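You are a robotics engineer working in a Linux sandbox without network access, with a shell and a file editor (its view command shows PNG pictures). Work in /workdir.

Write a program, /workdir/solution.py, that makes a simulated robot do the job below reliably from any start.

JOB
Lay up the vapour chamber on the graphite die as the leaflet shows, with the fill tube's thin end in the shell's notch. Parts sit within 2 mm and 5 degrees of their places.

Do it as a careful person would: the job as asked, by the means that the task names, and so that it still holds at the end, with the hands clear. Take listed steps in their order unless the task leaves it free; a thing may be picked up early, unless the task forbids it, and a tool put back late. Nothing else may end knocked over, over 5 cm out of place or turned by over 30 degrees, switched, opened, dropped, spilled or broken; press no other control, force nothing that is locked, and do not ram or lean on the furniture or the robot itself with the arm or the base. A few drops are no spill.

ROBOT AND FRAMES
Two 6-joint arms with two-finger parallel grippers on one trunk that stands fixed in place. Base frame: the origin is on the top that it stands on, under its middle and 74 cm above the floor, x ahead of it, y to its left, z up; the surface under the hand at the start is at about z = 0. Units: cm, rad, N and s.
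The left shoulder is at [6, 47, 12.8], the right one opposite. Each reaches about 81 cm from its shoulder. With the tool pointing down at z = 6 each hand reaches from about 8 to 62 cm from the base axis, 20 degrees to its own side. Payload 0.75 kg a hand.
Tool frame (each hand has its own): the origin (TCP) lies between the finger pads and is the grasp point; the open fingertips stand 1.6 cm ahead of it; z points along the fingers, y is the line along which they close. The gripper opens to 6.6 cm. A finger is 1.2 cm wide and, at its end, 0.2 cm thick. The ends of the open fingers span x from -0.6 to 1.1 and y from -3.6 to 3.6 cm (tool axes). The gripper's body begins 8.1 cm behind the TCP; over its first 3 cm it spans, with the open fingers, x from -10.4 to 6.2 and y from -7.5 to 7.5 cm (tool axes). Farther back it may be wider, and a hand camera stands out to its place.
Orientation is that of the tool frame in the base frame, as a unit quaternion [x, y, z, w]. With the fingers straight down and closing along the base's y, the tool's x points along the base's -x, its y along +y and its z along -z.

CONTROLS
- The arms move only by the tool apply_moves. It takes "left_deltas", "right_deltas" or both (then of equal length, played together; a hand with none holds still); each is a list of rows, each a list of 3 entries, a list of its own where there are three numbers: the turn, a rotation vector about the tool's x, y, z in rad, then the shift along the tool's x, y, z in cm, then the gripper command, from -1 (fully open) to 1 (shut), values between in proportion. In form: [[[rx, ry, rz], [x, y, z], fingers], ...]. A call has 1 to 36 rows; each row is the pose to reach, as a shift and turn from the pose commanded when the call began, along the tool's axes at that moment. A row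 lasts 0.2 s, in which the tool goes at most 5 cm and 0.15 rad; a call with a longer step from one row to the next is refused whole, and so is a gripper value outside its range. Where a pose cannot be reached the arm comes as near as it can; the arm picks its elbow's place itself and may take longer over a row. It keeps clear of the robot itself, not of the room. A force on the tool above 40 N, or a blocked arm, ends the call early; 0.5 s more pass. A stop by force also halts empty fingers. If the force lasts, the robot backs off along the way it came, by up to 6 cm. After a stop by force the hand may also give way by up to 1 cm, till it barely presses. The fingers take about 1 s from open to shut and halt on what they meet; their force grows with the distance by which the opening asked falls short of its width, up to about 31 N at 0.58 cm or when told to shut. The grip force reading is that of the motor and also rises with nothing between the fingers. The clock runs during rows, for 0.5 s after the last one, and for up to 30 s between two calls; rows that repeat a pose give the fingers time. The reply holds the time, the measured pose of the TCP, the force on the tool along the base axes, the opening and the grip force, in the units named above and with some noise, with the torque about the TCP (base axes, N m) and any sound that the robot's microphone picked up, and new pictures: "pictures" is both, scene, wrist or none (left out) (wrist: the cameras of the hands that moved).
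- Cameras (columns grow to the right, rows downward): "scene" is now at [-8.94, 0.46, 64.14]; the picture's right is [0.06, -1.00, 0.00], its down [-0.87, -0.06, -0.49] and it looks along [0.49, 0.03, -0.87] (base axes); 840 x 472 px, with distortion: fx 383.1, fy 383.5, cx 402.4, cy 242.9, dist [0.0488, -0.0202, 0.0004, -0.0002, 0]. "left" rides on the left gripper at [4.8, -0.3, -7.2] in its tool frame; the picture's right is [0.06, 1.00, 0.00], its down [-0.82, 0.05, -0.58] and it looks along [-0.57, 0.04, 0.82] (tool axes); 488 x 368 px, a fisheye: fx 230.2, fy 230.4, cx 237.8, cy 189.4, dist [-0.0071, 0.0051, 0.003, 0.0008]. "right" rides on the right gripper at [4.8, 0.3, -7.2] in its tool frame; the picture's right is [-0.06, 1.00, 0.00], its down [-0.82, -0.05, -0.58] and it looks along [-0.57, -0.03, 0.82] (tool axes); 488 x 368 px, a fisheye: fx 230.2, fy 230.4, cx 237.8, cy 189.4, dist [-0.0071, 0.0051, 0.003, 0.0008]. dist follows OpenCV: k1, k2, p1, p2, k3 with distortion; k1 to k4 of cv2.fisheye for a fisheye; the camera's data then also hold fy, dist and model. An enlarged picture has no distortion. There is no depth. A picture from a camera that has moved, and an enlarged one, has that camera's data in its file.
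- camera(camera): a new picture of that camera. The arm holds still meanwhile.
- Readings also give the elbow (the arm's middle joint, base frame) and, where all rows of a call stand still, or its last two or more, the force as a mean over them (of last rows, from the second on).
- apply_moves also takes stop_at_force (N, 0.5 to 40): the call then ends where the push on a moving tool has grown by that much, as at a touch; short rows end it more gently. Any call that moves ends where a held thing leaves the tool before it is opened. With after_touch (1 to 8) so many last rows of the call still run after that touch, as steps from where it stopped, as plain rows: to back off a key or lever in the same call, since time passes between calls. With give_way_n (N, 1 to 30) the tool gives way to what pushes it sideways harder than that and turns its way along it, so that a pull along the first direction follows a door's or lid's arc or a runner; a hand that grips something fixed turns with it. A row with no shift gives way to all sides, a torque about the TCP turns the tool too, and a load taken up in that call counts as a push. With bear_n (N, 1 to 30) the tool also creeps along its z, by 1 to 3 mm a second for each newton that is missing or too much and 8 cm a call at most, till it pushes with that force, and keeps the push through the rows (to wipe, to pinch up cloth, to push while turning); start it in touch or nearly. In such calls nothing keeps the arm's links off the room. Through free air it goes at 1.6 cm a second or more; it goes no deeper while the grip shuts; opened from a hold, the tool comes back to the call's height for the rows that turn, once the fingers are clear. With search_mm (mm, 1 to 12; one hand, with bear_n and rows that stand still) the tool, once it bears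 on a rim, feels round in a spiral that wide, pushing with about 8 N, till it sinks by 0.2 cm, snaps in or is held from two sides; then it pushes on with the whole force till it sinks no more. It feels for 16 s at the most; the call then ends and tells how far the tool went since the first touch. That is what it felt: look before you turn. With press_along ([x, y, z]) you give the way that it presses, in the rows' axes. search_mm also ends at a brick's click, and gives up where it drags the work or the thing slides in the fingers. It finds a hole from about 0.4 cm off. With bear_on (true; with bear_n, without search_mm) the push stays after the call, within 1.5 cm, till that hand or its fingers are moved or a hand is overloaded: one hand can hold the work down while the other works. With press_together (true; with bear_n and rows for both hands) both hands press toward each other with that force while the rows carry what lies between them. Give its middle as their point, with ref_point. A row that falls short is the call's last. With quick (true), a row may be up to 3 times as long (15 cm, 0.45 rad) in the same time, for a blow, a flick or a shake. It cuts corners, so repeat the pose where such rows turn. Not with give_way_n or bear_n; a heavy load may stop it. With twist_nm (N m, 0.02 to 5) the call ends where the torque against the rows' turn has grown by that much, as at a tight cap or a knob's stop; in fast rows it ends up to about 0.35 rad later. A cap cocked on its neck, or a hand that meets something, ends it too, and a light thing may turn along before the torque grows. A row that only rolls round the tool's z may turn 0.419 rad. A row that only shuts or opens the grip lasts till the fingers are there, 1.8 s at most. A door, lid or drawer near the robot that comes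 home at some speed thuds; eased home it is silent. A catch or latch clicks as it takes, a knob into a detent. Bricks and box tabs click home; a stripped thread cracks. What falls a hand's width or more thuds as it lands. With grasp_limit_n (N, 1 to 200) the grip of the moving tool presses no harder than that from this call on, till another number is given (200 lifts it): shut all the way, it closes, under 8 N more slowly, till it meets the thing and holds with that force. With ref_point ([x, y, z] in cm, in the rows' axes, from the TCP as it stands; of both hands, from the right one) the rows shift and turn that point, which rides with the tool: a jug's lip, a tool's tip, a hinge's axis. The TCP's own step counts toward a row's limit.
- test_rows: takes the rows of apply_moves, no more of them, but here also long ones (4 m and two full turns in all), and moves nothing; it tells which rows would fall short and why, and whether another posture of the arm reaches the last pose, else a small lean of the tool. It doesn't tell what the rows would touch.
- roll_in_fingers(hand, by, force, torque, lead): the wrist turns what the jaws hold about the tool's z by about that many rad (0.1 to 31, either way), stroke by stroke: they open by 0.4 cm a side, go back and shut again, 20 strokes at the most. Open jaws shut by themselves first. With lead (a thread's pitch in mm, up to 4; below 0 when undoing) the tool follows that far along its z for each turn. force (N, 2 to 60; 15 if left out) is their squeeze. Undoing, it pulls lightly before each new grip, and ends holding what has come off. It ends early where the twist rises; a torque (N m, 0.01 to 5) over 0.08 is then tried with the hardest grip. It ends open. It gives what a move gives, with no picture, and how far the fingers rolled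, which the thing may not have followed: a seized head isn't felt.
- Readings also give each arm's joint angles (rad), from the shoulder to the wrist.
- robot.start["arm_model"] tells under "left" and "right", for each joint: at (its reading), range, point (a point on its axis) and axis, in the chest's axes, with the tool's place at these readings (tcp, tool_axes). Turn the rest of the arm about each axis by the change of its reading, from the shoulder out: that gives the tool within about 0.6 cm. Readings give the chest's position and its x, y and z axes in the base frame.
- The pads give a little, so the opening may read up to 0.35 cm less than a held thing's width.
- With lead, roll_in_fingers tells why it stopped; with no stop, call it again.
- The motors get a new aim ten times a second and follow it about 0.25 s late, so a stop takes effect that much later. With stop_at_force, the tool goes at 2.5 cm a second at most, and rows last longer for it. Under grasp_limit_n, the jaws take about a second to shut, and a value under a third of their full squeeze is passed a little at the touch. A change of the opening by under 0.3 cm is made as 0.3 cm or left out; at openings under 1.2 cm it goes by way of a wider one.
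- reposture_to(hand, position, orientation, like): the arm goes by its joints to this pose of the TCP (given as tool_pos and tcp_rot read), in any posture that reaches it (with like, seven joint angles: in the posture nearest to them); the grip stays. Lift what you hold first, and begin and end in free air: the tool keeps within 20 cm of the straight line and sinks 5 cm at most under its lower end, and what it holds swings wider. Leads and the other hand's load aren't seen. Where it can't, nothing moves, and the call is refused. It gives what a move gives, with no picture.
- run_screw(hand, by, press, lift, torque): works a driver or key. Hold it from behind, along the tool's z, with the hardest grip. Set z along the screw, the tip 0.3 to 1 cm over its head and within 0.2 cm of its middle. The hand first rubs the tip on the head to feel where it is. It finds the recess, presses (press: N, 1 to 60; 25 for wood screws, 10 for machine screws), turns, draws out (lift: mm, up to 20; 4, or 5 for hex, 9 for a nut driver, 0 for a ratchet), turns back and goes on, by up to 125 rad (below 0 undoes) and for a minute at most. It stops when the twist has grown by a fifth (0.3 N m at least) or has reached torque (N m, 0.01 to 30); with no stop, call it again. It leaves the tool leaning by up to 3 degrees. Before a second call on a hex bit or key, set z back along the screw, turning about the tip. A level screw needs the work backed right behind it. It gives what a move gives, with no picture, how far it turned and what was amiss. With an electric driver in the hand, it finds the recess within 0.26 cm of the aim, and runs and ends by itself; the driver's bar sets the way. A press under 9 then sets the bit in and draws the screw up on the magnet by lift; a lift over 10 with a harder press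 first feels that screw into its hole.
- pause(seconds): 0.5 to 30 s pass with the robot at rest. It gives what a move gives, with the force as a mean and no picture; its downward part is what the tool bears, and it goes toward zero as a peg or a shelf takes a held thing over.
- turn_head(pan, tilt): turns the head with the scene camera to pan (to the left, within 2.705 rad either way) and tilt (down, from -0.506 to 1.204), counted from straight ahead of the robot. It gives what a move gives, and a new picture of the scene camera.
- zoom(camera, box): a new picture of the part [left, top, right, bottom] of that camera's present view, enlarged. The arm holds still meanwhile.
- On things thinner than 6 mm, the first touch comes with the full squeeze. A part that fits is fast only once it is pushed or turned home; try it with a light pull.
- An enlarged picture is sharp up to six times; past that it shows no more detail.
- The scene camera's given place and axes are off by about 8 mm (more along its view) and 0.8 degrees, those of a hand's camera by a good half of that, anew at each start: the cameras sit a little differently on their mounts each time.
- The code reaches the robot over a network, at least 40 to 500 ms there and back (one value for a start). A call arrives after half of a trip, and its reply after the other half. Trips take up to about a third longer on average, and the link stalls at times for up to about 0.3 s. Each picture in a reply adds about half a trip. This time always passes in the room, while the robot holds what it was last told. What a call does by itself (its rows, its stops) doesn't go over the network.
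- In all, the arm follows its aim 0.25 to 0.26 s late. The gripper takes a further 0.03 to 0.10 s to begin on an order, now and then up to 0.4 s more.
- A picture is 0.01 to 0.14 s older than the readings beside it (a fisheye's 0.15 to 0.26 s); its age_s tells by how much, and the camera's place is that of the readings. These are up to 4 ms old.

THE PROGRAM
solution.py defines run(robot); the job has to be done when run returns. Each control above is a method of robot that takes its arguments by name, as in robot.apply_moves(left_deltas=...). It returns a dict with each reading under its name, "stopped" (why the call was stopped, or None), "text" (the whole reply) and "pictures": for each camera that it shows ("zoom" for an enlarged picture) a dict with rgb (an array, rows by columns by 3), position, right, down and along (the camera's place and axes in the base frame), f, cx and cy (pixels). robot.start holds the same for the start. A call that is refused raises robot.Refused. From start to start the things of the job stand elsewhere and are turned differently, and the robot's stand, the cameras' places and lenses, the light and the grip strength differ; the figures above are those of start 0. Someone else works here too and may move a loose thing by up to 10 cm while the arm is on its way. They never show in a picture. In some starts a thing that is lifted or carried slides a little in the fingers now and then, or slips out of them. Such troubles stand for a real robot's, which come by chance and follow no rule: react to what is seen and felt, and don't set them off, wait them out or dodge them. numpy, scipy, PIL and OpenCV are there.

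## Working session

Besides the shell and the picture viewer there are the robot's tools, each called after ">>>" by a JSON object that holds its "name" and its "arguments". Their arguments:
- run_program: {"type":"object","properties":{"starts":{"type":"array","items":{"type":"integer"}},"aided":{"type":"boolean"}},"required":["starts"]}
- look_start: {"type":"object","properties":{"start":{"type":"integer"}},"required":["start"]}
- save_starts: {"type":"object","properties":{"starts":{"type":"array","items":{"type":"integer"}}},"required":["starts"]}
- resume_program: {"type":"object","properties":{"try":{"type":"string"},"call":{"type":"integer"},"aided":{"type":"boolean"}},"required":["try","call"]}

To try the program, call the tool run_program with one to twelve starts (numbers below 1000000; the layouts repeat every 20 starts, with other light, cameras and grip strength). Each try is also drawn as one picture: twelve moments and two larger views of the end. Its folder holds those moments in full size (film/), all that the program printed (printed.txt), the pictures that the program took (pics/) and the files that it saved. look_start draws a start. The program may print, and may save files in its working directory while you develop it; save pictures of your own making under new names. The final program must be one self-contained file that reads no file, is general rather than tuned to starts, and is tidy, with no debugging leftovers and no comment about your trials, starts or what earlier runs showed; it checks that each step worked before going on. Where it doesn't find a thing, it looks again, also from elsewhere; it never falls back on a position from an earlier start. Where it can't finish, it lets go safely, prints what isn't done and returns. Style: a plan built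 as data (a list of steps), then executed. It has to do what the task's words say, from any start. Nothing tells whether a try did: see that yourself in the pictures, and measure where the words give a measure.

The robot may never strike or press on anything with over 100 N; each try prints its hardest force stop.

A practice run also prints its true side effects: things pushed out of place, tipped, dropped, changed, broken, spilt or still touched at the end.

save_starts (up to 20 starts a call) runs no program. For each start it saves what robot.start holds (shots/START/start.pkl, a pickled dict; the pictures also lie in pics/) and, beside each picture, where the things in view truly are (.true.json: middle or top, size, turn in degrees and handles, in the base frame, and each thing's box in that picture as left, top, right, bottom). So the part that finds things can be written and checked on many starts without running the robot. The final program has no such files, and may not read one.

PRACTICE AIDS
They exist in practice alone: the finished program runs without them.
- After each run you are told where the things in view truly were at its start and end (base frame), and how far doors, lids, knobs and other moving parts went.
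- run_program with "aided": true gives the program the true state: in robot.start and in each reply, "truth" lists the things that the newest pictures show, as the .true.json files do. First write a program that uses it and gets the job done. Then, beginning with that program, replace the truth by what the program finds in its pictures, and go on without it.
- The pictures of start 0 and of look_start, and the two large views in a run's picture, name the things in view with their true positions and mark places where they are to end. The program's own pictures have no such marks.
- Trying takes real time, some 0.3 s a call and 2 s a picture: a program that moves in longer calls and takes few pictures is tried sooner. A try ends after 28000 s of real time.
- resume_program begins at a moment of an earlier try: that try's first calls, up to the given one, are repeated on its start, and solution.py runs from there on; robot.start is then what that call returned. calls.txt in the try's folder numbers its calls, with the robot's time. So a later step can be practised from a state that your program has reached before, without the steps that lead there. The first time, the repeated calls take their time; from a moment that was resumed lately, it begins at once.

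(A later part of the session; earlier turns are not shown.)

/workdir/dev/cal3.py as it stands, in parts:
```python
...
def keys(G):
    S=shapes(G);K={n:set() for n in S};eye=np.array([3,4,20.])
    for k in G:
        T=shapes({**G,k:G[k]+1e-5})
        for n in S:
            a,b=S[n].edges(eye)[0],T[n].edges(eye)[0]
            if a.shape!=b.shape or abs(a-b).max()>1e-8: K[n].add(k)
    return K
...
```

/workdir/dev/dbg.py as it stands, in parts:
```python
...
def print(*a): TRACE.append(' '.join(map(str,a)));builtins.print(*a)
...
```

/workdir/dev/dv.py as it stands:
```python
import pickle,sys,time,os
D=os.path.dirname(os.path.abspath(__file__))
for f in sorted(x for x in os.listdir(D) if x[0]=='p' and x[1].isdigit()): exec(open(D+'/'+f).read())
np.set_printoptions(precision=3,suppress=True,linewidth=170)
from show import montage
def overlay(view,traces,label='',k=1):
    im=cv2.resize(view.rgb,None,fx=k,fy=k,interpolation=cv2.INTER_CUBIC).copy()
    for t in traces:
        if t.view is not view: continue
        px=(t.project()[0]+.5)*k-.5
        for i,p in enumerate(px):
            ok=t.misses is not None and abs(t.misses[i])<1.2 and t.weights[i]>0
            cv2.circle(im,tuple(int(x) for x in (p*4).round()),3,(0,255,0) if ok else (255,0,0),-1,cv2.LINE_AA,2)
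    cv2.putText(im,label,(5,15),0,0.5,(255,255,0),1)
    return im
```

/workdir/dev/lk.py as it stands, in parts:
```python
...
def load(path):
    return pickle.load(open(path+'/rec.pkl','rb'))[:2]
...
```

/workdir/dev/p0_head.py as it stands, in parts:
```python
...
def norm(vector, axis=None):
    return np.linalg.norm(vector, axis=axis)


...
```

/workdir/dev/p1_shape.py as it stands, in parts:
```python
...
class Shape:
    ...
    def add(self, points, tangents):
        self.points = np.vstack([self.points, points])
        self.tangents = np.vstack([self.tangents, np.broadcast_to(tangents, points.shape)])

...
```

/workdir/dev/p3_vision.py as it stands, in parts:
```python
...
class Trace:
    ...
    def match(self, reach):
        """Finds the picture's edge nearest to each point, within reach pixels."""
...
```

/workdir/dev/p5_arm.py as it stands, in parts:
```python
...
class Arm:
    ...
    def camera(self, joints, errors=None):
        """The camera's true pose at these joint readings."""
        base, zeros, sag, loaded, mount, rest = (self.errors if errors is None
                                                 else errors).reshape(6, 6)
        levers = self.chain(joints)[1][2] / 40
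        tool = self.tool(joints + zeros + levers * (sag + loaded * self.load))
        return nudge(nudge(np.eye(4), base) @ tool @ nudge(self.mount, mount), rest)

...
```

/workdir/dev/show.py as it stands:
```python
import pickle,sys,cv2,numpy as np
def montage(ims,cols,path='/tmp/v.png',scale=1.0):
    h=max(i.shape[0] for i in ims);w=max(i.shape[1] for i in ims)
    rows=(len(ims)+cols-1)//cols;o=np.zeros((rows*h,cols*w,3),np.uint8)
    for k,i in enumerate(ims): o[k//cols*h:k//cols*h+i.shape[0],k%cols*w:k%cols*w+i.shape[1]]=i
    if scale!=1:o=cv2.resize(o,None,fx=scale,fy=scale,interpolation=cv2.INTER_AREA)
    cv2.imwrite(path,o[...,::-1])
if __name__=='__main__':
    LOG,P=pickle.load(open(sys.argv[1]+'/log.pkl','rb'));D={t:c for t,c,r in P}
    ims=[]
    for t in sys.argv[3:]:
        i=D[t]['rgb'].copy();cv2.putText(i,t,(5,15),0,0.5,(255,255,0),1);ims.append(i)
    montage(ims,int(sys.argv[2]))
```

```bash
cd /workdir/runs/024_start33; awk '/^\[373 /,/^\[496 /' trace.txt | grep -v "  thing" | grep -v "   fit" | cut -c1-200 | head -120
```

```text
[373 482] STOPPED stopped in row 7 (right hand): the held thing left the tool; the commanded pose is now the measured one
pressure block on the pins: stopped in row 7 (right hand): the held thing left the tool; the commanded pose is now the measured one
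[373 482] RECOVER {'keep_hold': True}
[374 484] LET GO None
[376 486]    grip 1.1 -> 1.1 0.1 [0.5 0.5 1.2] mm [0.1 0.  0. ] deg
[377 487]    shift 2.50 [ 1.5  1.1 30.8] mm [ 0.8 -0.9 -0. ] deg F [0.0, 0.0, -4.9]
[379 490]    grip 6.6 -> 6.53 0.1 [0.4 0.3 1.4] mm [ 0.1 -0.2 -0. ] deg
[380 491]    shift 0.73 [ 1.5  1.5 13.6] mm [ 0.8 -0.9  0.1] deg F [1.4, 0.5, -5.6]
[388 496]    cand h 0.8 [ 28.  38. -24. -13.] 0.45@[ 32.2 -22. ] 0.38@[ 32.9 -17.7] 0.25@[ 36.8 -18.9] 0.25@[ 29.  -17.5]
[388 496] PICK block right cost 0.37 tips [0.  0.  0.6] [ 0.  0. -1.] at [ 32.62 -22.48   0.34] tilt 1 STRAY
[392 513] look r [ 32.37 -22.43  12.25] innov [-2.1 -0.6  2. ] mm [ 0.2  0.1 -0.2] deg  bloc:0.69  9.7s
[392 513] PICK block right cost 0.36 tips [0.  0.  0.6] [ 0.  0. -1.] at [ 32.66 -22.53   0.3 ] tilt 0 STRAY
[396 521] look r [ 32.56 -22.58  11.69] innov [ 0.3 -0.  -0.7] mm [-0.   0.1  0. ] deg  bloc:0.70  8.9s
[396 521]    room 1.18
[400 528] look r [ 32.67 -22.55   6.06] innov [-0.3 -0.4 -1.2] mm [0. 0. 0.] deg   6.8s
pressure block on the pins: the block is not where it was
[400 528] RECOVER {'keep_hold': True}
[402 533]    shift 5.97 [ 0.1  0.3 59.9] mm [ 0.1 -0.1  0.2] deg F [0.9, 1.1, -6.8]
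[411 538]    cand h 0.8 [ 27.  44. -30. -11.] 0.99@[ 39.2 -20.5] 0.43@[ 37.  -19.9] 0.34@[ 38.6 -26.2] 0.33@[ 41.4 -20.5]
[411 538] PICK block right cost 1.01 tips [0.  0.  0.6] [ 0.  0. -1.] at [ 39.48 -20.51   0.27] tilt 1 STRAY
[415 553] look r [ 33.5  -26.47   9.56] innov [-60.7 -58.9 -26. ] mm [-5.3  6.2 -1.2] deg  bloc:0.82  8.7s
[416 559]    shift 2.44 [-0.1  0.1 23.9] mm [-0. -0.  0.] deg F [0.4, 1.4, -5.2]
[416 559] PICK block right cost 2.09 tips [0.   0.   0.65] [ 0.2   0.   -0.98] at [ 39.3  -19.98   0.49] tilt 6 STRAY
[420 562] look r [ 38.9  -19.8   12.47] innov [-2.1 -0.2  2.1] mm [0.4 0.4 0.6] deg  bloc:0.60  8.9s
[420 562]    room 1.19
[424 569] look r [ 38.81 -18.41   6.41] innov [-3.  -0.9 -6.6] mm [ 0.6  0.3 -0.1] deg  bloc:0.49  6.0s
[425 572]    stroke [-0.3  1.1  1.8] mm [ 0.3  0.2 -0.1] deg
[428 573] look r [ 39.33 -18.19   3.68] innov [-1.7 -0.   1.2] mm [ 0.1 -0.5  0. ] deg  bloc:0.46  5.0s
[429 575]    stroke [-0.1  7.8 13.7] mm [ 1.3 -1.4  0.6] deg
[430 577]    stroke [-3.3  5.3  8.8] mm [ 0.5 -0.5  0.8] deg
[431 579]    stroke [-4.1  3.4  7.3] mm [ 0.3 -0.3  0.3] deg
[432 581]    stroke [-3.6  2.6  7.6] mm [ 0.1 -0.4  0.3] deg
pressure block on the pins: the right hand does not come to rest where it should
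[432 581] RECOVER {'keep_hold': False}
[434 585]    shift 9.68 [ 1.  -1.8 95.7] mm [-0.2 -0.1 -0.6] deg F [2.3, 0.9, -5.2]
[436 587]    shift 0.59 [0.1 0.2 5.5] mm [-0.1  0.1 -0.1] deg F [1.4, 1.4, -5.4]
[444 592]    cand h 0.8 [ 27.  44. -30. -11.] 1.00@[ 39.1 -20.5] 0.40@[ 36.9 -19.9] 0.34@[ 38.8 -26.2] 0.33@[ 38.9 -23.6]
[444 592] SCAN block 39.43348148409042 -20.50714999783264
[448 604] look r [ 39.54 -20.42  12.19] innov [1.9 1.2 0.6] mm [ 0.1 -0.3 -0.1] deg   5.2s
[450 604]    cand h 0.0 [ 28.  50. -32. -10.] 0.55@[ 40.6 -14.4] 0.49@[ 40.6 -18.2] 0.48@[ 32.7 -26.6] 0.46@[ 43.4 -18. ]
[454 604] PICK block right cost 2.33 tips [0.   0.   0.65] [ 0.2   0.   -0.98] at [ 40.62 -17.35   4.08] tilt 9 STRAY
[458 628] look r [ 46.74 -11.22  15.53] innov [59.8 60.4 32.9] mm [ 4.9 -6.5  0.2] deg  weig:0.38 bloc:0.76  10.3s
[458 628] PICK block right cost 1.55 tips [0.  0.  0.6] [ 0.  0. -1.] at [ 39.51 -20.47  -0.12] tilt 1 STRAY
[462 636] look r [ 39.37 -20.4   11.71] innov [-1.7 -0.9 -1.7] mm [-0.   0.2 -0.1] deg  bloc:0.70  11.3s
[462 636] DRAG block [ 39.59 -20.41   0.  ]
[462 636] DRAG plan [ 38.21 -20.32   1.6 ] z [ 0.  0. -1.] y [-0. -1.  0.] shift [-2.12  2.12  0.  ] room 1.9031418242684655
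[462 636] PICK block right cost 1.55 tips [0.   1.38 1.6 ] [-0.01  0.   -1.  ] at [ 39.59 -20.41   0.  ] tilt 1 STRAY
[467 654] look r [ 38.07 -20.37  11.72] innov [-2.6  0.5  0.3] mm [-0.2 -0.1  0. ] deg  bloc:0.71  11.3s
[471 661] look r [ 38.13 -20.71   5.94] innov [ 0.5 -0.  -1.2] mm [-0.2  0.   0. ] deg  bloc:0.75  12.7s
[473 670]    grip 0.0 -> 0.0 26.2 [-1.4 -0.2 -0.7] mm [-0.2  0.3  0. ] deg
[474 672]    stroke [-1.5  0.4 -1.3] mm [ 0.  -0.   0.1] deg
[475 674]    stroke [-0.7 -0.6 -0.3] mm [-0.2  0.   0.1] deg
pressure block on the pins: the block had to be drawn into the open first
[476 678] RECOVER {'keep_hold': True}
[477 680] LET GO None
[479 682]    grip 1.1 -> 1.1 0.0 [ 0.  -0.4  0.2] mm [-0.2 -0.   0.1] deg
[480 684]    shift 4.54 [ 0.5 -0.2 45.2] mm [-0.  -0.1  0.1] deg F [0.7, -0.4, -5.0]
[482 686]    grip 6.6 -> 6.58 0.1 [0.6 0.5 0.4] mm [ 0.1 -0.2  0. ] deg
[483 688]    shift 4.14 [ 0.8  0.7 41.4] mm [-0.  -0.   0.1] deg F [1.2, 2.4, -3.6]
[491 696]    cand h 1.5 [ 26.  43. -30. -10.] 0.96@[ 37.7 -18.8] 0.36@[ 38.  -16.3] 0.33@[ 35.4 -18.4] 0.32@[ 37.4 -24.7]
[491 696] PICK block right cost 1.56 tips [0.  0.  0.6] [ 0.  0. -1.] at [ 38.69 -19.14   0.3 ] tilt 1 STRAY
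[495 709] look r [ 38.72 -18.83  12.2 ] innov [0.5 1.9 1.7] mm [-0.6 -0.3  0.1] deg  bloc:0.69  9.2s
[495 709] PICK block right cost 1.56 tips [0.  0.  0.6] [ 0.  0. -1.] at [ 38.87 -19.09   0.24] tilt 1 STRAY
[499 717] look r [ 38.75 -19.12  11.79] innov [-0.3 -0.7  0. ] mm [-0.1 -0.   0. ] deg  bloc:0.68  9.1s
[499 717]    room 1.12
[503 724] look r [ 38.68 -19.13   6.04] innov [ 0.4 -0.2 -0.7] mm [ 0.1  0.1 -0. ] deg  bloc:0.70  4.2s
[504 727]    stroke [-1.3 -0.3 -0.9] mm [-0.  -0.   0.1] deg
[507 728] look r [ 38.67 -19.12   2.41] innov [-0.1 -0.4 -0.4] mm [ 0.1  0.1 -0. ] deg  bloc:0.73  4.3s
[508 731]    stroke [ 0.3 -0.5 -0. ] mm [-0.  -0.1  0.1] deg
[510 733]    grip 0.0 -> 4.55 22.9 [ 0.2 -0.2 -0. ] mm [-0.1 -0.   0. ] deg
[510 733] PLACE pressure block on the pins [29.99 -0.04  4.45]
[511 736]    shift 9.09 [-0.1  0.1 88.5] mm [-0.1  0.  -0.1] deg F [1.3, 0.6, -8.0]
[515 740] look r [24.17  2.45  9.6 ] innov [ 1.7  0.6 -1.6] mm [0.3 0.4 0.2] deg  die:0.49 shel:0.75 shee:0.77 bloc:0.67 hold [ 0.07 -0.01  0.62] d [ 0.  -0.1  0.3] mm [-0.1 -0.2  0.2] deg MISS [-58.3
[517 745]    stroke [-0.7 -2.  -3.7] mm [-0.4  0.3  0. ] deg
[518 747]    stroke [-1.3  1.   0.2] mm [-0.1  0.2 -0.2] deg
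[521 748] look r [29.91 -0.06  8.59] innov [ 0.4 -0.4  0.1] mm [-0.   0.2  0. ] deg  die:0.73 bloc:0.61 hold [ 0.06 -0.    0.64] d [-0.1  0.1  0.2] mm [-0.1 -0.2  0. ] deg MISS [-0.9  0.5 34.9] mm [-0
[522 751]    stroke [ 0.6  0.2 -1.5] mm [ 0.1 -0.   0.1] deg
[523 753]    stroke [-0.5 -0.3 -1.4] mm [-0.1  0.1  0.1] deg
[524 755]    stroke [-0.1  0.1 -1. ] mm [0.1 0.1 0.1] deg
[527 756] look r [30.04 -0.05  7.61] innov [ 0.6  0.4 -0.3] mm [-0.1  0.3  0. ] deg  die:0.75 bloc:0.61 hold [0.06 0.   0.64] d [ 0.  0. -0.] mm [-0.1  0.  -0. ] deg MISS [ 0.4  0.6 25.1] mm [0.  0.3 
[528 759]    shift -0.90 [ 1.   1.5 -3.8] mm [ 0.6 -0.3 -0.1] deg F [0.9, 2.5, 8.5]
[531 760] look r [30.13  0.12  7.24] innov [-0.1  0.1  0. ] mm [0. 0. 0.] deg  die:0.76 bloc:0.60 hold [ 0.04 -0.    0.64] d [-0.2 -0.  -0. ] mm [ 0.1 -1.1  0. ] deg MISS [ 1.3  2.1 21.5] mm [-0.4  0.
[532 766]    wiggle [-0.13 -0.21 -0.9 ] [-1.4 -1.3 -7.9] mm [-0.1  0.1  0.1] deg F [7.1, 10.6, 0.9]
[535 768] look r [30.02 -0.02  6.46] innov [ 0.3 -0.1  0.1] mm [ 0.1 -0.1 -0.2] deg  die:0.77 bloc:0.59 hold [ 0.02 -0.01  0.66] d [-0.2 -0.1  0.2] mm [ 0.2 -1.1 -0.2] deg MISS [ 0.2  0.6 13.5] mm [-1
[536 771]    shift -1.30 [ 0.3 -0.2 -9. ] mm [-0.2  0.1 -0.1] deg F [-1.7, -4.1, 3.8]
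[539 772] look r [30.   -0.04  5.5 ] innov [-0.4 -0.  -0.6] mm [-0.  -0.   0.1] deg  die:0.74 bloc:0.58 hold [ 0.02 -0.01  0.65] d [-0.  0. -0.] mm [ 0.  0. -0.] deg MISS [0.1 0.3 4. ] mm [-1.6  0.5  
[540 775]    shift -0.45 [-0.3 -0.1 -0.8] mm [-0.  0.  0.] deg F [-1.7, -2.4, 5.0]
[543 776] look r [30.   -0.03  5.38] innov [ 0.3  0.2 -0.4] mm [ 0. -0.  0.] deg  die:0.74 bloc:0.57 hold [ 0.02 -0.01  0.66] d [-0.  0.  0.] mm [-0.1 -0.  -0. ] deg MISS [0.1 0.4 2.7] mm [-1.7  0.5  
[543 776]   lower True
[543 776] LET GO [29.99 -0.01  4.72]
[545 780]    grip 5.7 -> 5.65 0.2 [0.8 1.6 1.7] mm [ 0.4 -0.2 -0. ] deg
[546 782]    shift 2.50 [ 1.1  2.5 28.2] mm [ 0.6 -0.3  0.1] deg F [0.6, 0.8, -4.8]
[548 784]    grip 6.6 -> 6.56 0.1 [0.7 0.8 1.5] mm [ 0.2 -0.1 -0. ] deg
[551 785] look r [30.22  0.45  8.53] innov [-0.3  0.1  0. ] mm [ 0.  -0.1 -0. ] deg  die:0.69 shee:0.75 weig:0.53 tube:0.52 bloc:0.53  4.2s
[551 785] VERIFY block True | 0.57 [-0.1  0.3  0. ] mm [-0.  -0.   0.3] deg | 0.60 [ 0.   0.4 -0.3] mm [-0.4 -0.8  0.3] deg
[552 789]    shift 3.47 [ 0.5  1.7 36.8] mm [ 0.5 -0.2  0.1] deg F [0.2, 1.0, -4.7]
[552 789] PICK weight right cost 0.13 tips [0.  0.  1.2] [ 0.  0. -1.] at [37.7  -7.44  0.  ] tilt 0 
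[557 800] look r [37.75 -7.36 11.77] innov [-1.5 -0.3 -1.1] mm [0.1 0.1 0.1] deg  die:0.22 weig:0.63  3.6s
[557 800]    room 1.50
[561 804] look r [37.84 -7.24  5.86] innov [-0.1  0.6 -1.1] mm [-0.1  0.1  0.3] deg  die:0.21 weig:0.61  3.5s
[562 807]    stroke [1.1 0.6 3.6] mm [ 0.4 -0.3 -0.3] deg
[563 809]    stroke [-0.1  1.8  2.3] mm [ 0.1 -0.  -0. ] deg
[566 810] look r [37.57 -7.19  3.53] innov [-0.1 -0.4 -0.1] mm [-0.1  0.1 -0. ] deg  die:0.18 weig:0.61  3.4s
[567 813]    stroke [ 0.4 -0.9  0.8] mm [ 0.  -0.1 -0. ] deg
[569 816]    grip 0.0 -> 4.93 32.5 [0.8 0.9 0.5] mm [ 0.1 -0.1  0. ] deg
[569 816] PLACE ring weight on the block's peg [29.97 -0.01  6.05]
[570 818]    shift 9.94 [-0.3  1.1 90.3] mm [-0.6  0.7 -0. ] deg F [1.7, 2.1, -9.8]
[571 819]    shift 0.91 [1.3 0.4 9.8] mm [ 0.1 -0.3  0. ] deg F [-6.1, -6.8, -6.6]
[575 825] look r [23.86  1.34 11.15] innov [ 0.7 -0.3  1.1] mm [ 0.2 -0.4 -0.2] deg  die:0.63 shel:0.32 shee:0.20 weig:0.65 tube:0.62 bloc:0.66 hold [-0.1   0.    1.35] d [0.2 0.  0.2] mm [-0.  0.  0.
[577 830]    stroke [-0.4 -0.3 -3.8] mm [-0.6  0.3  0.1] deg
[578 832]    stroke [ 0.1 -0.4 -4.1] mm [-0.6  0.1  0.2] deg
[579 834]    stroke [ 0.7 -0.7 -6.1] mm [-0.4  0.4  0. ] deg
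[580 836]    stroke [-0.4 -0.6 -3.5] mm [-0.6  0.   0.1] deg
[581 838]    stroke [ 0.  -0.2 -3.1] mm [-0.2  0.3 -0. ] deg
[582 840]    stroke [-0.1  0.1  2.9] mm [0.2 0.1 0.1] deg
[583 841]    stroke [0.4 0.4 1.7] mm [ 0.2 -0.3 -0.1] deg
[586 843] look r [30.03 -0.03 10.13] innov [0.6 0.3 0.6] mm [-0.2  0.6 -0. ] deg  die:0.80 shel:0.71 shee:0.69 weig:0.62 bloc:0.45 hold [-0.12 -0.02  1.43] d [-0.2 -0.2  0.8] mm [ 0.8 -0.6  0. ] deg M
[587 846]    stroke [-0.2 -0.2  2.2] mm [ 0.3 -0.2  0. ] deg
[588 848]    stroke [-1.  -0.4  2.5] mm [-0.  -0.2  0.1] deg
[589 850]    stroke [0.  0.4 1.1] mm [ 0.1 -0.1  0. ] deg
```

```bash
cd /workdir/runs; cat > /tmp/inn.py <<'E'
import re,glob,numpy as np
rows=[]
for f in sorted(glob.glob('/workdir/runs/02[1-4]*/trace.txt')):
    seen=set()
    for l in open(f):
        m=re.match(r'\[(\d+) \d+\] look (\w) \[(.*?)\] innov \[(.*?)\] mm \[(.*?)\] deg(.*)',l)
        if m:
            d=np.array(m[4].split(),float);r=np.array(m[5].split(),float)
            first=m[2] not in seen;seen.add(m[2])
            rows.append((np.linalg.norm(d),np.linalg.norm(r),first,f.split('/')[3],m[1],m[2],d,r,m[6][:70]))
rows.sort(key=lambda r:-r[0])
print(len(rows))
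for r in rows[:40]: print('%.1f %.1f'%r[:2],*r[2:])
print('not first:')
for r in [r for r in rows if not r[2]][:25]: print('%.1f %.1f'%r[:2],*r[2:])
E
python3 /tmp/inn.py; sed -n '405,432p' 024_start33/calls.txt | cut -c1-160
```

```text
841
91.1 8.1 False 024_start33 458 r [59.8 60.4 32.9] [ 4.9 -6.5  0.2]   weig:0.38 bloc:0.76  10.3s
88.5 8.2 False 024_start33 415 r [-60.7 -58.9 -26. ] [-5.3  6.2 -1.2]   bloc:0.82  8.7s
30.8 6.5 True 024_start27 20 l [ -6.6 -29.8  -4.2] [-2.  -4.5 -4.2]   ribb:0.45 shel:0.71 wick:0.55  6.5s
26.3 6.0 True 024_start34 116 r [-24.7   3.6   8.2] [ 4.   3.  -3.3]   pegg:0.02 ring:0.66 ring:0.23  4.0s
23.9 3.7 True 024_start35 120 r [-14.7 -14.8  11.6] [0.9 3.4 1. ]   ring:0.62 ring:0.17  5.3s
23.7 2.4 True 024_start27 130 r [-20.3 -12.   -2.5] [2.2 0.8 0.5]   pegg:0.70 ring:0.72  4.8s
21.4 2.3 True 024_start26 142 r [-15.3  14.7  -2.8] [ 1.6  1.6 -0.4]   pegg:0.19 ring:0.66 ring:0.30 tube:0.24  4.0s
20.5 3.3 True 024_start35 20 l [-16.4 -12.3   0.3] [-1.2  2.8  1.2]   ribb:0.43 shel:0.65 wick:0.28  16.8s
20.2 6.3 True 024_start30 20 l [-11.5  16.5  -2.2] [ 3.1  0.  -5.5]   ribb:0.54 shel:0.69 wick:0.36  5.8s
16.1 4.5 True 024_start22 20 l [-11.5  -6.3   9.4] [-1.4 -2.6 -3.4]   ribb:0.71 shel:0.67 wick:0.46  10.0s
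15.8 2.1 True 024_start30 120 r [-15.7   0.5   1.7] [ 1.7  0.1 -1.2]   pegg:0.10 ring:0.71  4.9s
15.0 0.9 False 024_start30 305 l [  6.2 -13.7   0.6] [-0.7 -0.6  0.1]   ribb:0.62 shee:0.71  5.8s
14.8 2.4 True 024_start28 20 l [-13.7  -5.3  -1.5] [-1.2 -2.  -0.4]   ribb:0.33 shel:0.66 wick:0.56  5.4s
13.5 3.0 True 024_start26 20 l [-10.5   7.   -4.8] [ 0.2 -0.4  3. ]   ribb:0.55 shel:0.68 wick:0.66  5.7s
13.3 2.2 True 024_start22 116 r [-13.    0.7   2.5] [ 1.3 -1.5  0.9]   pegg:0.33 ring:0.70  7.5s
11.6 3.3 True 024_start33 20 l [-9.  -7.2 -1.4] [-3.1  0.9 -0.7]   ribb:0.66 shel:0.66 wick:0.47  6.5s
11.6 0.7 False 024_start27 146 r [ 9.4 -2.6 -6.2] [-0.1  0.7  0. ]   die:0.40 shel:0.54 wick:0.39 ring:0.54 hold [-0.14 -0.   -0.13] d [ 
11.0 1.1 False 024_start28 130 r [ 9.2 -3.   5.2] [ 0.4 -1.  -0.3]   die:0.66 shel:0.45 wick:0.54 ring:0.61 hold [-0.05  0.01 -0.12] d [-
10.6 1.8 False 024_start27 98 l [-4.1  9.5  2.1] [-0.7 -1.6  0.3]   die:0.67 shel:0.54 shee:0.70 wick:0.65 weig:0.20 hold [ 0.17 -0.   -
10.1 4.3 True 024_start28 114 r [-3.6  3.6 -8.7] [-0.5 -0.9  4.2]   pegg:0.60 ring:0.76 tube:0.26  4.4s
10.0 1.5 True 024_start38 20 l [-6.8  7.2 -1.3] [-1.2 -0.8  0.5]   ribb:0.20 shel:0.67 wick:0.40  3.9s
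9.9 3.0 True 024_start33 122 r [ 6.8  3.6 -6.2] [ 0.9 -1.9  2.1]   pegg:0.40 ring:0.70  5.3s
8.4 3.0 True 024_start38 131 r [-3.4  0.4  7.7] [ 0.5  2.6 -1.4]   pegg:0.35 ring:0.73 tube:0.21  3.3s
8.4 0.3 False 024_start22 36 l [ 5.   0.9 -6.7] [ 0.2 -0.   0.2]   die:0.60 shel:0.67 hold [-0.06  0.01  0.11] d [-0.3  0.1  0.1] mm [-
8.3 0.3 False 024_start30 36 l [ 8.2 -0.2  1.2] [-0.2  0.1  0.2]   die:0.64 shel:0.66 ring:0.65 hold [-0.01 -0.01 -0.08] d [ 0.2 -0.1 -
7.7 0.7 False 024_start35 452 r [ 3.5  1.7 -6.7] [-0.6 -0.4  0. ]   die:0.66 shel:0.38 shee:0.25 bloc:0.72 tube:0.61 weig:0.72 hold [0. 
7.4 0.4 False 024_start26 38 l [-6.8 -2.8 -0.4] [-0.3  0.2 -0.2]   die:0.65 shel:0.65 hold [ 0.1  -0.   -0.04] d [-0.3 -0.  -0.4] mm [-
7.3 0.7 False 024_start33 424 r [-3.  -0.9 -6.6] [ 0.6  0.3 -0.1]   bloc:0.49  6.0s
7.2 0.1 False 024_start33 36 l [ 6.9  1.4 -1.3] [-0.1  0.1 -0. ]   die:0.61 shel:0.64 hold [ 0.03 -0.01 -0.  ] d [ 0.  -0.1  0.1] mm [ 
6.7 2.2 True 024_start32 20 l [ 5.2  3.9 -1.8] [ 1.6 -1.5  0.4]   ribb:0.35 shel:0.70 wick:0.48  16.9s
6.6 0.8 False 024_start27 217 r [-4.   5.2 -0. ] [ 0.4  0.7 -0.2]   shel:0.13 wick:0.34 ring:0.26 ring:0.61  7.9s
6.3 0.9 False 024_start32 91 l [ 6.  -1.8  0.9] [-0.6 -0.4  0.6]   die:0.64 shel:0.64 wick:0.65 hold [ 0.01 -0.   -0.12] d [-1.2 -0.  -
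6.2 0.9 False 024_start38 271 r [1.2 5.8 1.9] [-0.7 -0.5  0.2]   pegg:0.07 tube:0.62  2.6s
5.9 1.7 False 024_start33 140 r [-1.6 -5.2  2.2] [-0.6 -1.4 -0.8]   shel:0.58 wick:0.35 ring:0.59 hold [ 0.07  0.   -0.11] d [ 0.4  0.  
5.8 2.5 True 024_start34 20 l [-3.8  1.7  4.1] [-0.6  1.1 -2.2]   ribb:0.67 shel:0.61 wick:0.44  3.6s
5.7 0.9 False 024_start35 486 r [ 1.   0.2 -5.6] [-0.5  0.8 -0. ]   die:0.80 shee:0.63 bloc:0.42 weig:0.18  7.0s
5.6 0.3 False 024_start34 247 r [-4.6 -2.7  1.7] [ 0.2 -0.2 -0.1]   pegg:0.34 tube:0.70  2.7s
5.5 0.5 False 024_start30 258 r [-3.6  2.3  3.4] [-0.1 -0.3 -0.4]   pegg:0.32 tube:0.61  3.6s
5.2 0.5 False 024_start35 432 r [-2.8  1.4  4.1] [ 0.2 -0.3 -0.3]   weig:0.73  9.7s
5.2 0.4 False 024_start34 120 r [ 2.2 -1.8 -4.3] [ 0.2 -0.4  0. ]   pegg:0.00 ring:0.69  5.4s
not first:
91.1 8.1 False 024_start33 458 r [59.8 60.4 32.9] [ 4.9 -6.5  0.2]   weig:0.38 bloc:0.76  10.3s
88.5 8.2 False 024_start33 415 r [-60.7 -58.9 -26. ] [-5.3  6.2 -1.2]   bloc:0.82  8.7s
15.0 0.9 False 024_start30 305 l [  6.2 -13.7   0.6] [-0.7 -0.6  0.1]   ribb:0.62 shee:0.71  5.8s
11.6 0.7 False 024_start27 146 r [ 9.4 -2.6 -6.2] [-0.1  0.7  0. ]   die:0.40 shel:0.54 wick:0.39 ring:0.54 hold [-0.14 -0.   -0.13] d [ 
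11.0 1.1 False 024_start28 130 r [ 9.2 -3.   5.2] [ 0.4 -1.  -0.3]   die:0.66 shel:0.45 wick:0.54 ring:0.61 hold [-0.05  0.01 -0.12] d [-
10.6 1.8 False 024_start27 98 l [-4.1  9.5  2.1] [-0.7 -1.6  0.3]   die:0.67 shel:0.54 shee:0.70 wick:0.65 weig:0.20 hold [ 0.17 -0.   -
8.4 0.3 False 024_start22 36 l [ 5.   0.9 -6.7] [ 0.2 -0.   0.2]   die:0.60 shel:0.67 hold [-0.06  0.01  0.11] d [-0.3  0.1  0.1] mm [-
8.3 0.3 False 024_start30 36 l [ 8.2 -0.2  1.2] [-0.2  0.1  0.2]   die:0.64 shel:0.66 ring:0.65 hold [-0.01 -0.01 -0.08] d [ 0.2 -0.1 -
7.7 0.7 False 024_start35 452 r [ 3.5  1.7 -6.7] [-0.6 -0.4  0. ]   die:0.66 shel:0.38 shee:0.25 bloc:0.72 tube:0.61 weig:0.72 hold [0. 
7.4 0.4 False 024_start26 38 l [-6.8 -2.8 -0.4] [-0.3  0.2 -0.2]   die:0.65 shel:0.65 hold [ 0.1  -0.   -0.04] d [-0.3 -0.  -0.4] mm [-
7.3 0.7 False 024_start33 424 r [-3.  -0.9 -6.6] [ 0.6  0.3 -0.1]   bloc:0.49  6.0s
7.2 0.1 False 024_start33 36 l [ 6.9  1.4 -1.3] [-0.1  0.1 -0. ]   die:0.61 shel:0.64 hold [ 0.03 -0.01 -0.  ] d [ 0.  -0.1  0.1] mm [ 
6.6 0.8 False 024_start27 217 r [-4.   5.2 -0. ] [ 0.4  0.7 -0.2]   shel:0.13 wick:0.34 ring:0.26 ring:0.61  7.9s
6.3 0.9 False 024_start32 91 l [ 6.  -1.8  0.9] [-0.6 -0.4  0.6]   die:0.64 shel:0.64 wick:0.65 hold [ 0.01 -0.   -0.12] d [-1.2 -0.  -
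6.2 0.9 False 024_start38 271 r [1.2 5.8 1.9] [-0.7 -0.5  0.2]   pegg:0.07 tube:0.62  2.6s
5.9 1.7 False 024_start33 140 r [-1.6 -5.2  2.2] [-0.6 -1.4 -0.8]   shel:0.58 wick:0.35 ring:0.59 hold [ 0.07  0.   -0.11] d [ 0.4  0.  
5.7 0.9 False 024_start35 486 r [ 1.   0.2 -5.6] [-0.5  0.8 -0. ]   die:0.80 shee:0.63 bloc:0.42 weig:0.18  7.0s
5.6 0.3 False 024_start34 247 r [-4.6 -2.7  1.7] [ 0.2 -0.2 -0.1]   pegg:0.34 tube:0.70  2.7s
5.5 0.5 False 024_start30 258 r [-3.6  2.3  3.4] [-0.1 -0.3 -0.4]   pegg:0.32 tube:0.61  3.6s
5.2 0.5 False 024_start35 432 r [-2.8  1.4  4.1] [ 0.2 -0.3 -0.3]   weig:0.73  9.7s
5.2 0.4 False 024_start34 120 r [ 2.2 -1.8 -4.3] [ 0.2 -0.4  0. ]   pegg:0.00 ring:0.69  5.4s
5.1 0.8 False 024_start26 158 r [4.2 0.6 2.9] [ 0.2 -0.7 -0.4]   die:0.63 shel:0.58 wick:0.24 ring:0.50 hold [-0.09  0.   -0.1 ] d [-
5.1 0.8 False 024_start22 275 r [ 2.3 -3.7  2.6] [-0.6 -0.4 -0.4]   pegg:0.37 tube:0.63  4.6s
5.0 0.5 False 024_start35 124 r [ 0.  -1.1 -4.9] [ 0.  -0.5 -0.1]   pegg:0.01 ring:0.68  5.6s
5.0 0.6 False 024_start27 36 l [-2.  -3.8  2.6] [ 0.2 -0.   0.6]   die:0.57 shel:0.60 weig:0.66 hold [ 0.07 -0.    0.12] d [ 0.5 -0.   
405 538.4 s reposture_to
406 538.6 s camera
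407 538.8 s zoom
408 539.3 s zoom
409 539.8 s zoom
410 540.3 s zoom
411 541.0 s zoom
412 551.3 s apply_moves
413 552.6 s pause
414 552.7 s camera
415 553.0 s zoom
416 558.7 s apply_moves
417 560.2 s apply_moves
418 561.5 s pause
419 561.6 s camera
420 561.9 s zoom
421 567.6 s apply_moves
422 568.9 s pause
423 569.1 s camera
424 569.3 s zoom
425 571.5 s apply_moves
426 572.7 s pause
427 572.9 s camera
428 573.1 s zoom
429 575.3 s apply_moves
430 577.2 s apply_moves
431 579.2 s apply_moves
432 581.1 s apply_moves
```

View /workdir/runs/024_start33/film.png

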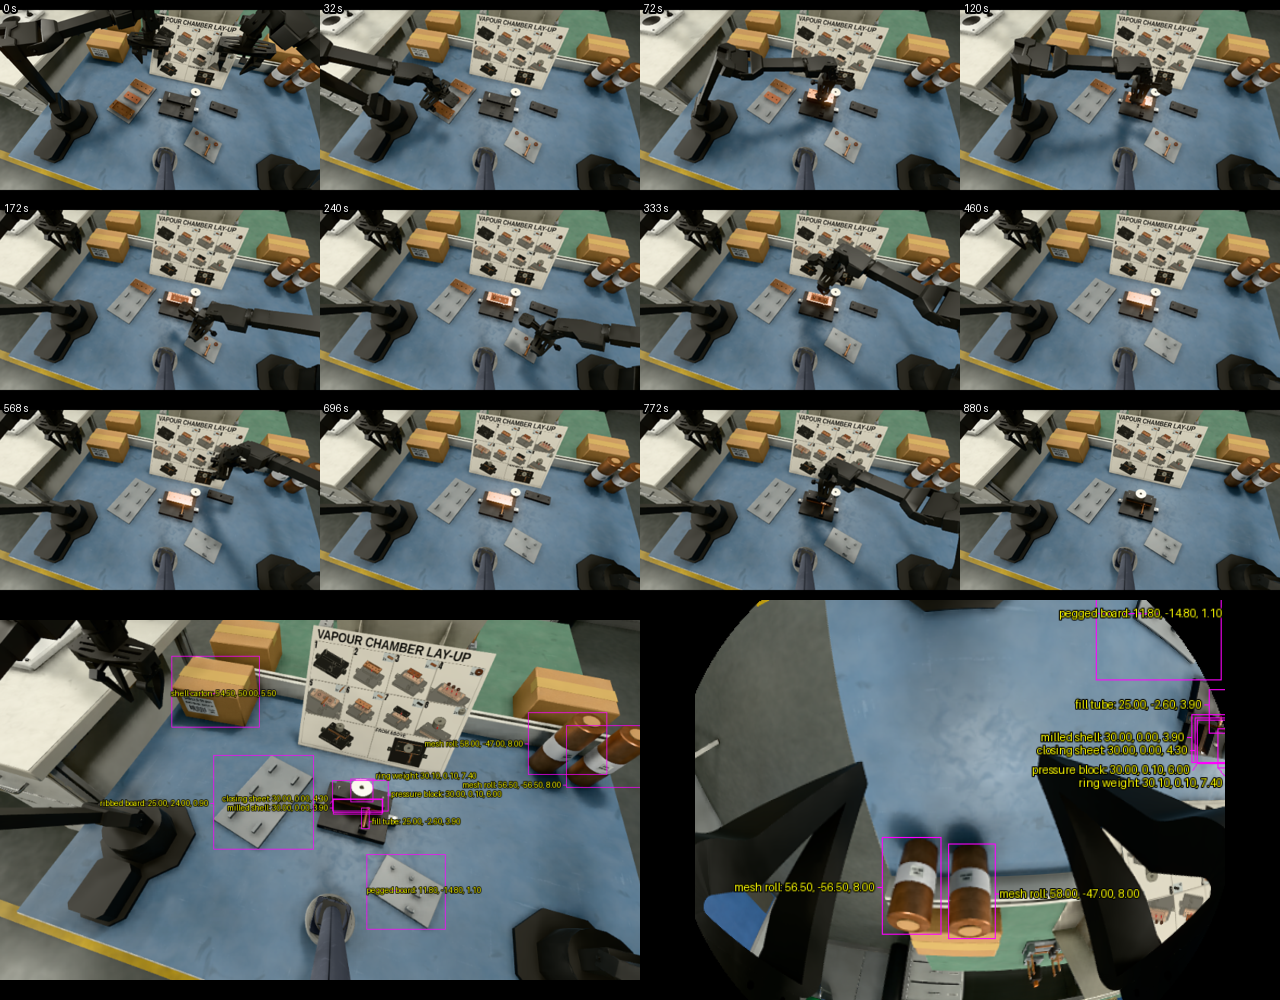

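```bash
cd /workdir; cp solution.py /workdir/dev/old/dbg_024.py; cat > solution.py <<'E'
import pickle
def run(robot):
    a = robot.pause(seconds=0.6)
    b = robot.camera(camera="right")
    c = robot.camera(camera="scene")
    pickle.dump((robot.start, a, b, c), open("rec.pkl", "wb"))
E
```

```text
(no output)
```

>>> {"name": "resume_program", "arguments": {"try": "024_start33", "call": 412, "aided": true}}

```text
start 33: the program ran to its end; ended at 553 s after 3 calls; force stops 0; side effects: none; picture: runs/025_start33/film.png
truly, at the start (base frame, cm): milled shell middle [16.9, 26.3, 2.3], turned -106.0 degrees; holed wick middle [25.0, 24.0, 1.9], turned -106.0 degrees; sintered ring middle [15.6, -11.2, 2.0], turned -107.0 degrees; sintered ring middle [14.3, -15.5, 2.0], turned -107.0 degrees; sintered ring middle [13.0, -19.8, 2.0], turned -107.0 degrees; fill tube middle [9.6, -16.5, 2.2], turned -107.0 degrees; closing sheet middle [33.2, 21.6, 1.9], turned -106.0 degrees; pressure block middle [32.3, -22.5, 1.5], turned 83.0 degrees; ring weight middle [37.6, -7.4, 1.3], turned -37.0 degrees; ribbed board middle [25.0, 24.0, 0.9], turned -106.0 degrees; lay-up leaflet middle [54.2, 0.0, 13.3], turned -90.0 degrees; pegged board middle [11.8, -14.8, 1.1], turned -107.0 degrees
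truly, at the end (base frame, cm): milled shell middle [30.0, 0.0, 3.9], turned -90.0 degrees; holed wick middle [30.0, 0.0, 3.7], turned -90.0 degrees; sintered ring middle [30.1, 2.8, 4.0], turned 142.0 degrees; sintered ring middle [30.0, -2.8, 4.0], turned -92.0 degrees; sintered ring middle [30.1, 0.0, 4.0], turned -104.0 degrees; fill tube middle [25.0, -2.6, 3.9], turned -90.0 degrees; closing sheet middle [30.0, 0.0, 4.3], turned -90.0 degrees; pressure block middle [39.4, -20.5, 1.5], turned 85.0 degrees; ring weight middle [37.6, -7.4, 1.3], turned -37.0 degrees; lay-up leaflet middle [54.2, 0.0, 13.3], turned -90.0 degrees; pegged board middle [11.8, -14.8, 1.1], turned -107.0 degrees; mesh roll middle [58.0, -47.0, 8.0], turned -80.0 degrees; ribbed board middle [25.0, 24.0, 0.9], turned -106.0 degrees; shell carton middle [54.5, 50.0, 5.5], turned -86.0 degrees; mesh roll middle [56.5, -56.5, 8.0], turned -105.0 degrees
```

```bash
cd /workdir; cp dev/old/dbg_024.py solution.py; ls runs/025_start33 runs/025_start33/pics; cat dev/pic.py | head -40; cat dev/lk.py | head -50
```

```text
runs/025_start33:
calls.txt
film
film.png
pics
printed.txt
rec.pkl
solution.py

runs/025_start33/pics:
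461_right.json
461_right.png
462_scene.json
462_scene.png
from dv import *
import glob
REC=pickle.load(open(glob.glob('../runs/'+sys.argv[1]+'*')[0]+'/rec.pkl','rb'))[0];ims=[]
for a in sys.argv[2:]:
    i=int(a)
    while not REC[i][2].get('pictures'): i+=1
    im=list(REC[i][2]['pictures'].values())[0]['rgb'].copy();cv2.putText(im,str(i),(5,15),0,0.5,(255,255,0),1);ims.append(im)
montage(ims,min(3,len(ims)))
from dv import *
def load(path):
    return pickle.load(open(path+'/rec.pkl','rb'))[:2]
def rebuild(REC,L,key='things'):
    cam=Body(L['side'],None,L['camera']);things=[Thing(n,f) for n,f,x in L[key]]
    for t,(n,f,x) in zip(things,L[key]): t.fixed=x
    jaws=Body('jaws',jaws_shape(L['opening']),L['jaws'])
    views=[View(list(REC[i][2]['pictures'].values())[0],cam) for i in range(L['call']+1,L['end']+1) if REC[i][2].get('pictures')]
    return cam,things,jaws,views
if __name__=='__main__':
    import glob
    REC,LOOKS=load(glob.glob('../runs/'+sys.argv[1]+'*')[0]);ims=[];raw='raw' in sys.argv;only='z' in sys.argv
    for a in sys.argv[2:]:
        if not a.isdigit(): continue
        L=[l for l in LOOKS if l['end']==int(a)][0];cam,things,jaws,views=rebuild(REC,L)
        for v in views[only:]:
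            tr=traces_of([v],things+[jaws],things+[jaws])
            for t in tr: t.match(2)
            ims.append(overlay(v,[] if raw else tr,a))
    montage(ims,min(4,len(ims)))
```

```bash
cd /workdir; python3 -c "
import cv2,numpy as np
a=cv2.imread('runs/025_start33/pics/461_right.png');b=cv2.imread('runs/025_start33/pics/462_scene.png')
a=cv2.resize(a,None,fx=472/368,fy=472/368)
cv2.imwrite('/tmp/v.png',np.hstack([a[:472],b]))"; cat dev/dv.py
```

```text
import pickle,sys,time,os
D=os.path.dirname(os.path.abspath(__file__))
for f in sorted(x for x in os.listdir(D) if x[0]=='p' and x[1].isdigit()): exec(open(D+'/'+f).read())
np.set_printoptions(precision=3,suppress=True,linewidth=170)
from show import montage
def overlay(view,traces,label='',k=1):
    im=cv2.resize(view.rgb,None,fx=k,fy=k,interpolation=cv2.INTER_CUBIC).copy()
    for t in traces:
        if t.view is not view: continue
        px=(t.project()[0]+.5)*k-.5
        for i,p in enumerate(px):
            ok=t.misses is not None and abs(t.misses[i])<1.2 and t.weights[i]>0
            cv2.circle(im,tuple(int(x) for x in (p*4).round()),3,(0,255,0) if ok else (255,0,0),-1,cv2.LINE_AA,2)
    cv2.putText(im,label,(5,15),0,0.5,(255,255,0),1)
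    return im
```

View /tmp/v.png

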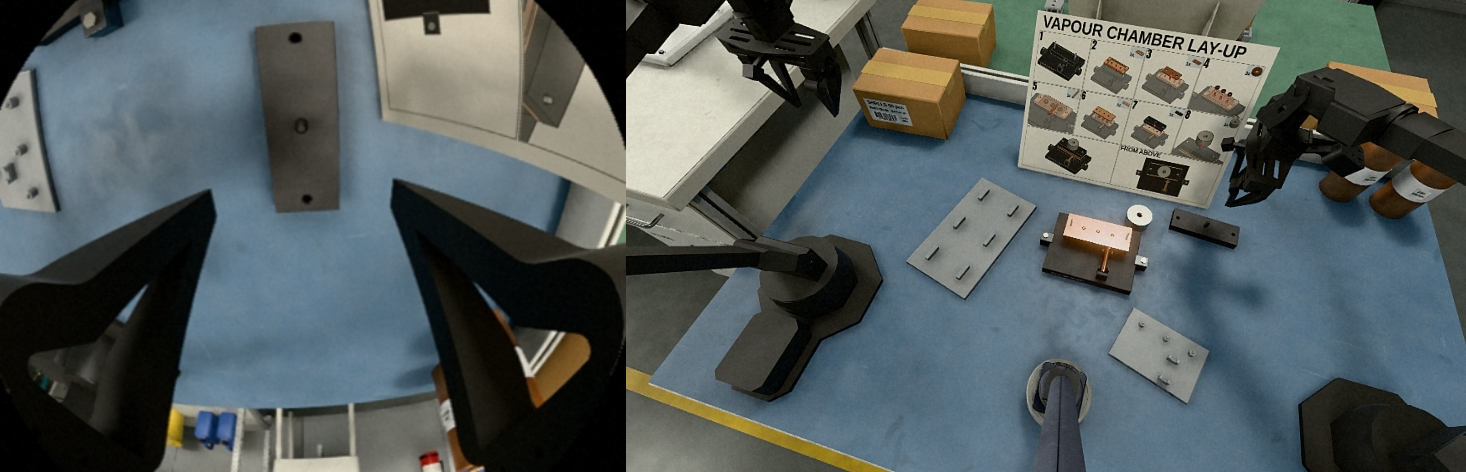

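```bash
cd /workdir/dev; export OMP_NUM_THREADS=1 OPENBLAS_NUM_THREADS=1; awk '/^\[411 /' ../runs/024_start33/trace.txt | cut -c1-150 | head -40; ls ../shots 2>/dev/null | head -30; python3 - <<'E'
import pickle
s,a,b,c=pickle.load(open('../runs/025_start33/rec.pkl','rb'))
print(s.keys()); print(b['right_joint angles'],b['right_tool_pos'],b['right_gripper_width']); print(b['pictures']['right']['position'])
E
```

```text
[411 538]    cand h 0.8 [ 27.  44. -30. -11.] 0.99@[ 39.2 -20.5] 0.43@[ 37.  -19.9] 0.34@[ 38.6 -26.2] 0.33@[ 41.4 -20.5]
[411 538]    fit block [ 39.48 -20.51   0.27] yaw 85 tilt 1 0.522
[411 538]   thing die [29.98 -0.05  0.  ] -89.4 tilt 0  fixed
[411 538]   thing ribbed board [24.72 23.88 -0.  ] 74.4 tilt 0  
[411 538]   thing pegged board [ 11.85 -15.1   -0.  ] 73.6 tilt 0  
[411 538]   thing shell [30.   -0.09  3.4 ] -89.4 tilt 0 STRAY fixed
[411 538]   thing sheet [30.02 -0.06  4.2 ] 90.7 tilt 0 STRAY fixed
[411 538]   thing wick [29.94 -0.11  3.6 ] 90.5 tilt 0 STRAY fixed
[411 538]   thing weight [37.7  -7.44  0.  ] -0.0 tilt 0  
[411 538]   thing ring [30.    2.74  3.8 ] 135.6 tilt 0 STRAY fixed
[411 538]   thing ring [30.05 -0.06  3.8 ] -111.9 tilt 0 STRAY fixed
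[411 538]   thing ring [30.   -2.93  3.8 ] -111.9 tilt 0 STRAY fixed
[411 538]   thing tube [24.99 -2.73  3.92] -89.2 tilt 0 STRAY fixed
[411 538]   thing block [ 39.48 -20.51   0.27] 85.4 tilt 1 STRAY 
[411 538] PICK block right cost 1.01 tips [0.  0.  0.6] [ 0.  0. -1.] at [ 39.48 -20.51   0.27] tilt 1 STRAY
0
1
10
11
12
13
14
15
16
17
18
19
2
3
4
5
6
7
8
9
dict_keys(['stopped', 'text', 'clock', 'left_tool_pos', 'left_tcp_rot', 'left_wrist_force', 'left_wrist_torque', 'left_gripper_width', 'left_gripper_force', 'left_joint angles', 'left_elbow', 'right_tool_pos', 'right_tcp_rot', 'right_wrist_force', 'right_wrist_torque', 'right_gripper_width', 'right_gripper_force', 'right_joint angles', 'right_elbow', "right joints allow a turn about the tool's z of", 'chest position', 'chest axes', 'head pan, tilt', 'truth', 'pictures', 'arm_model'])Traceback (most recent call last):
  File "<stdin>", line 3, in <module>
KeyError: 'right_joint angles'
```

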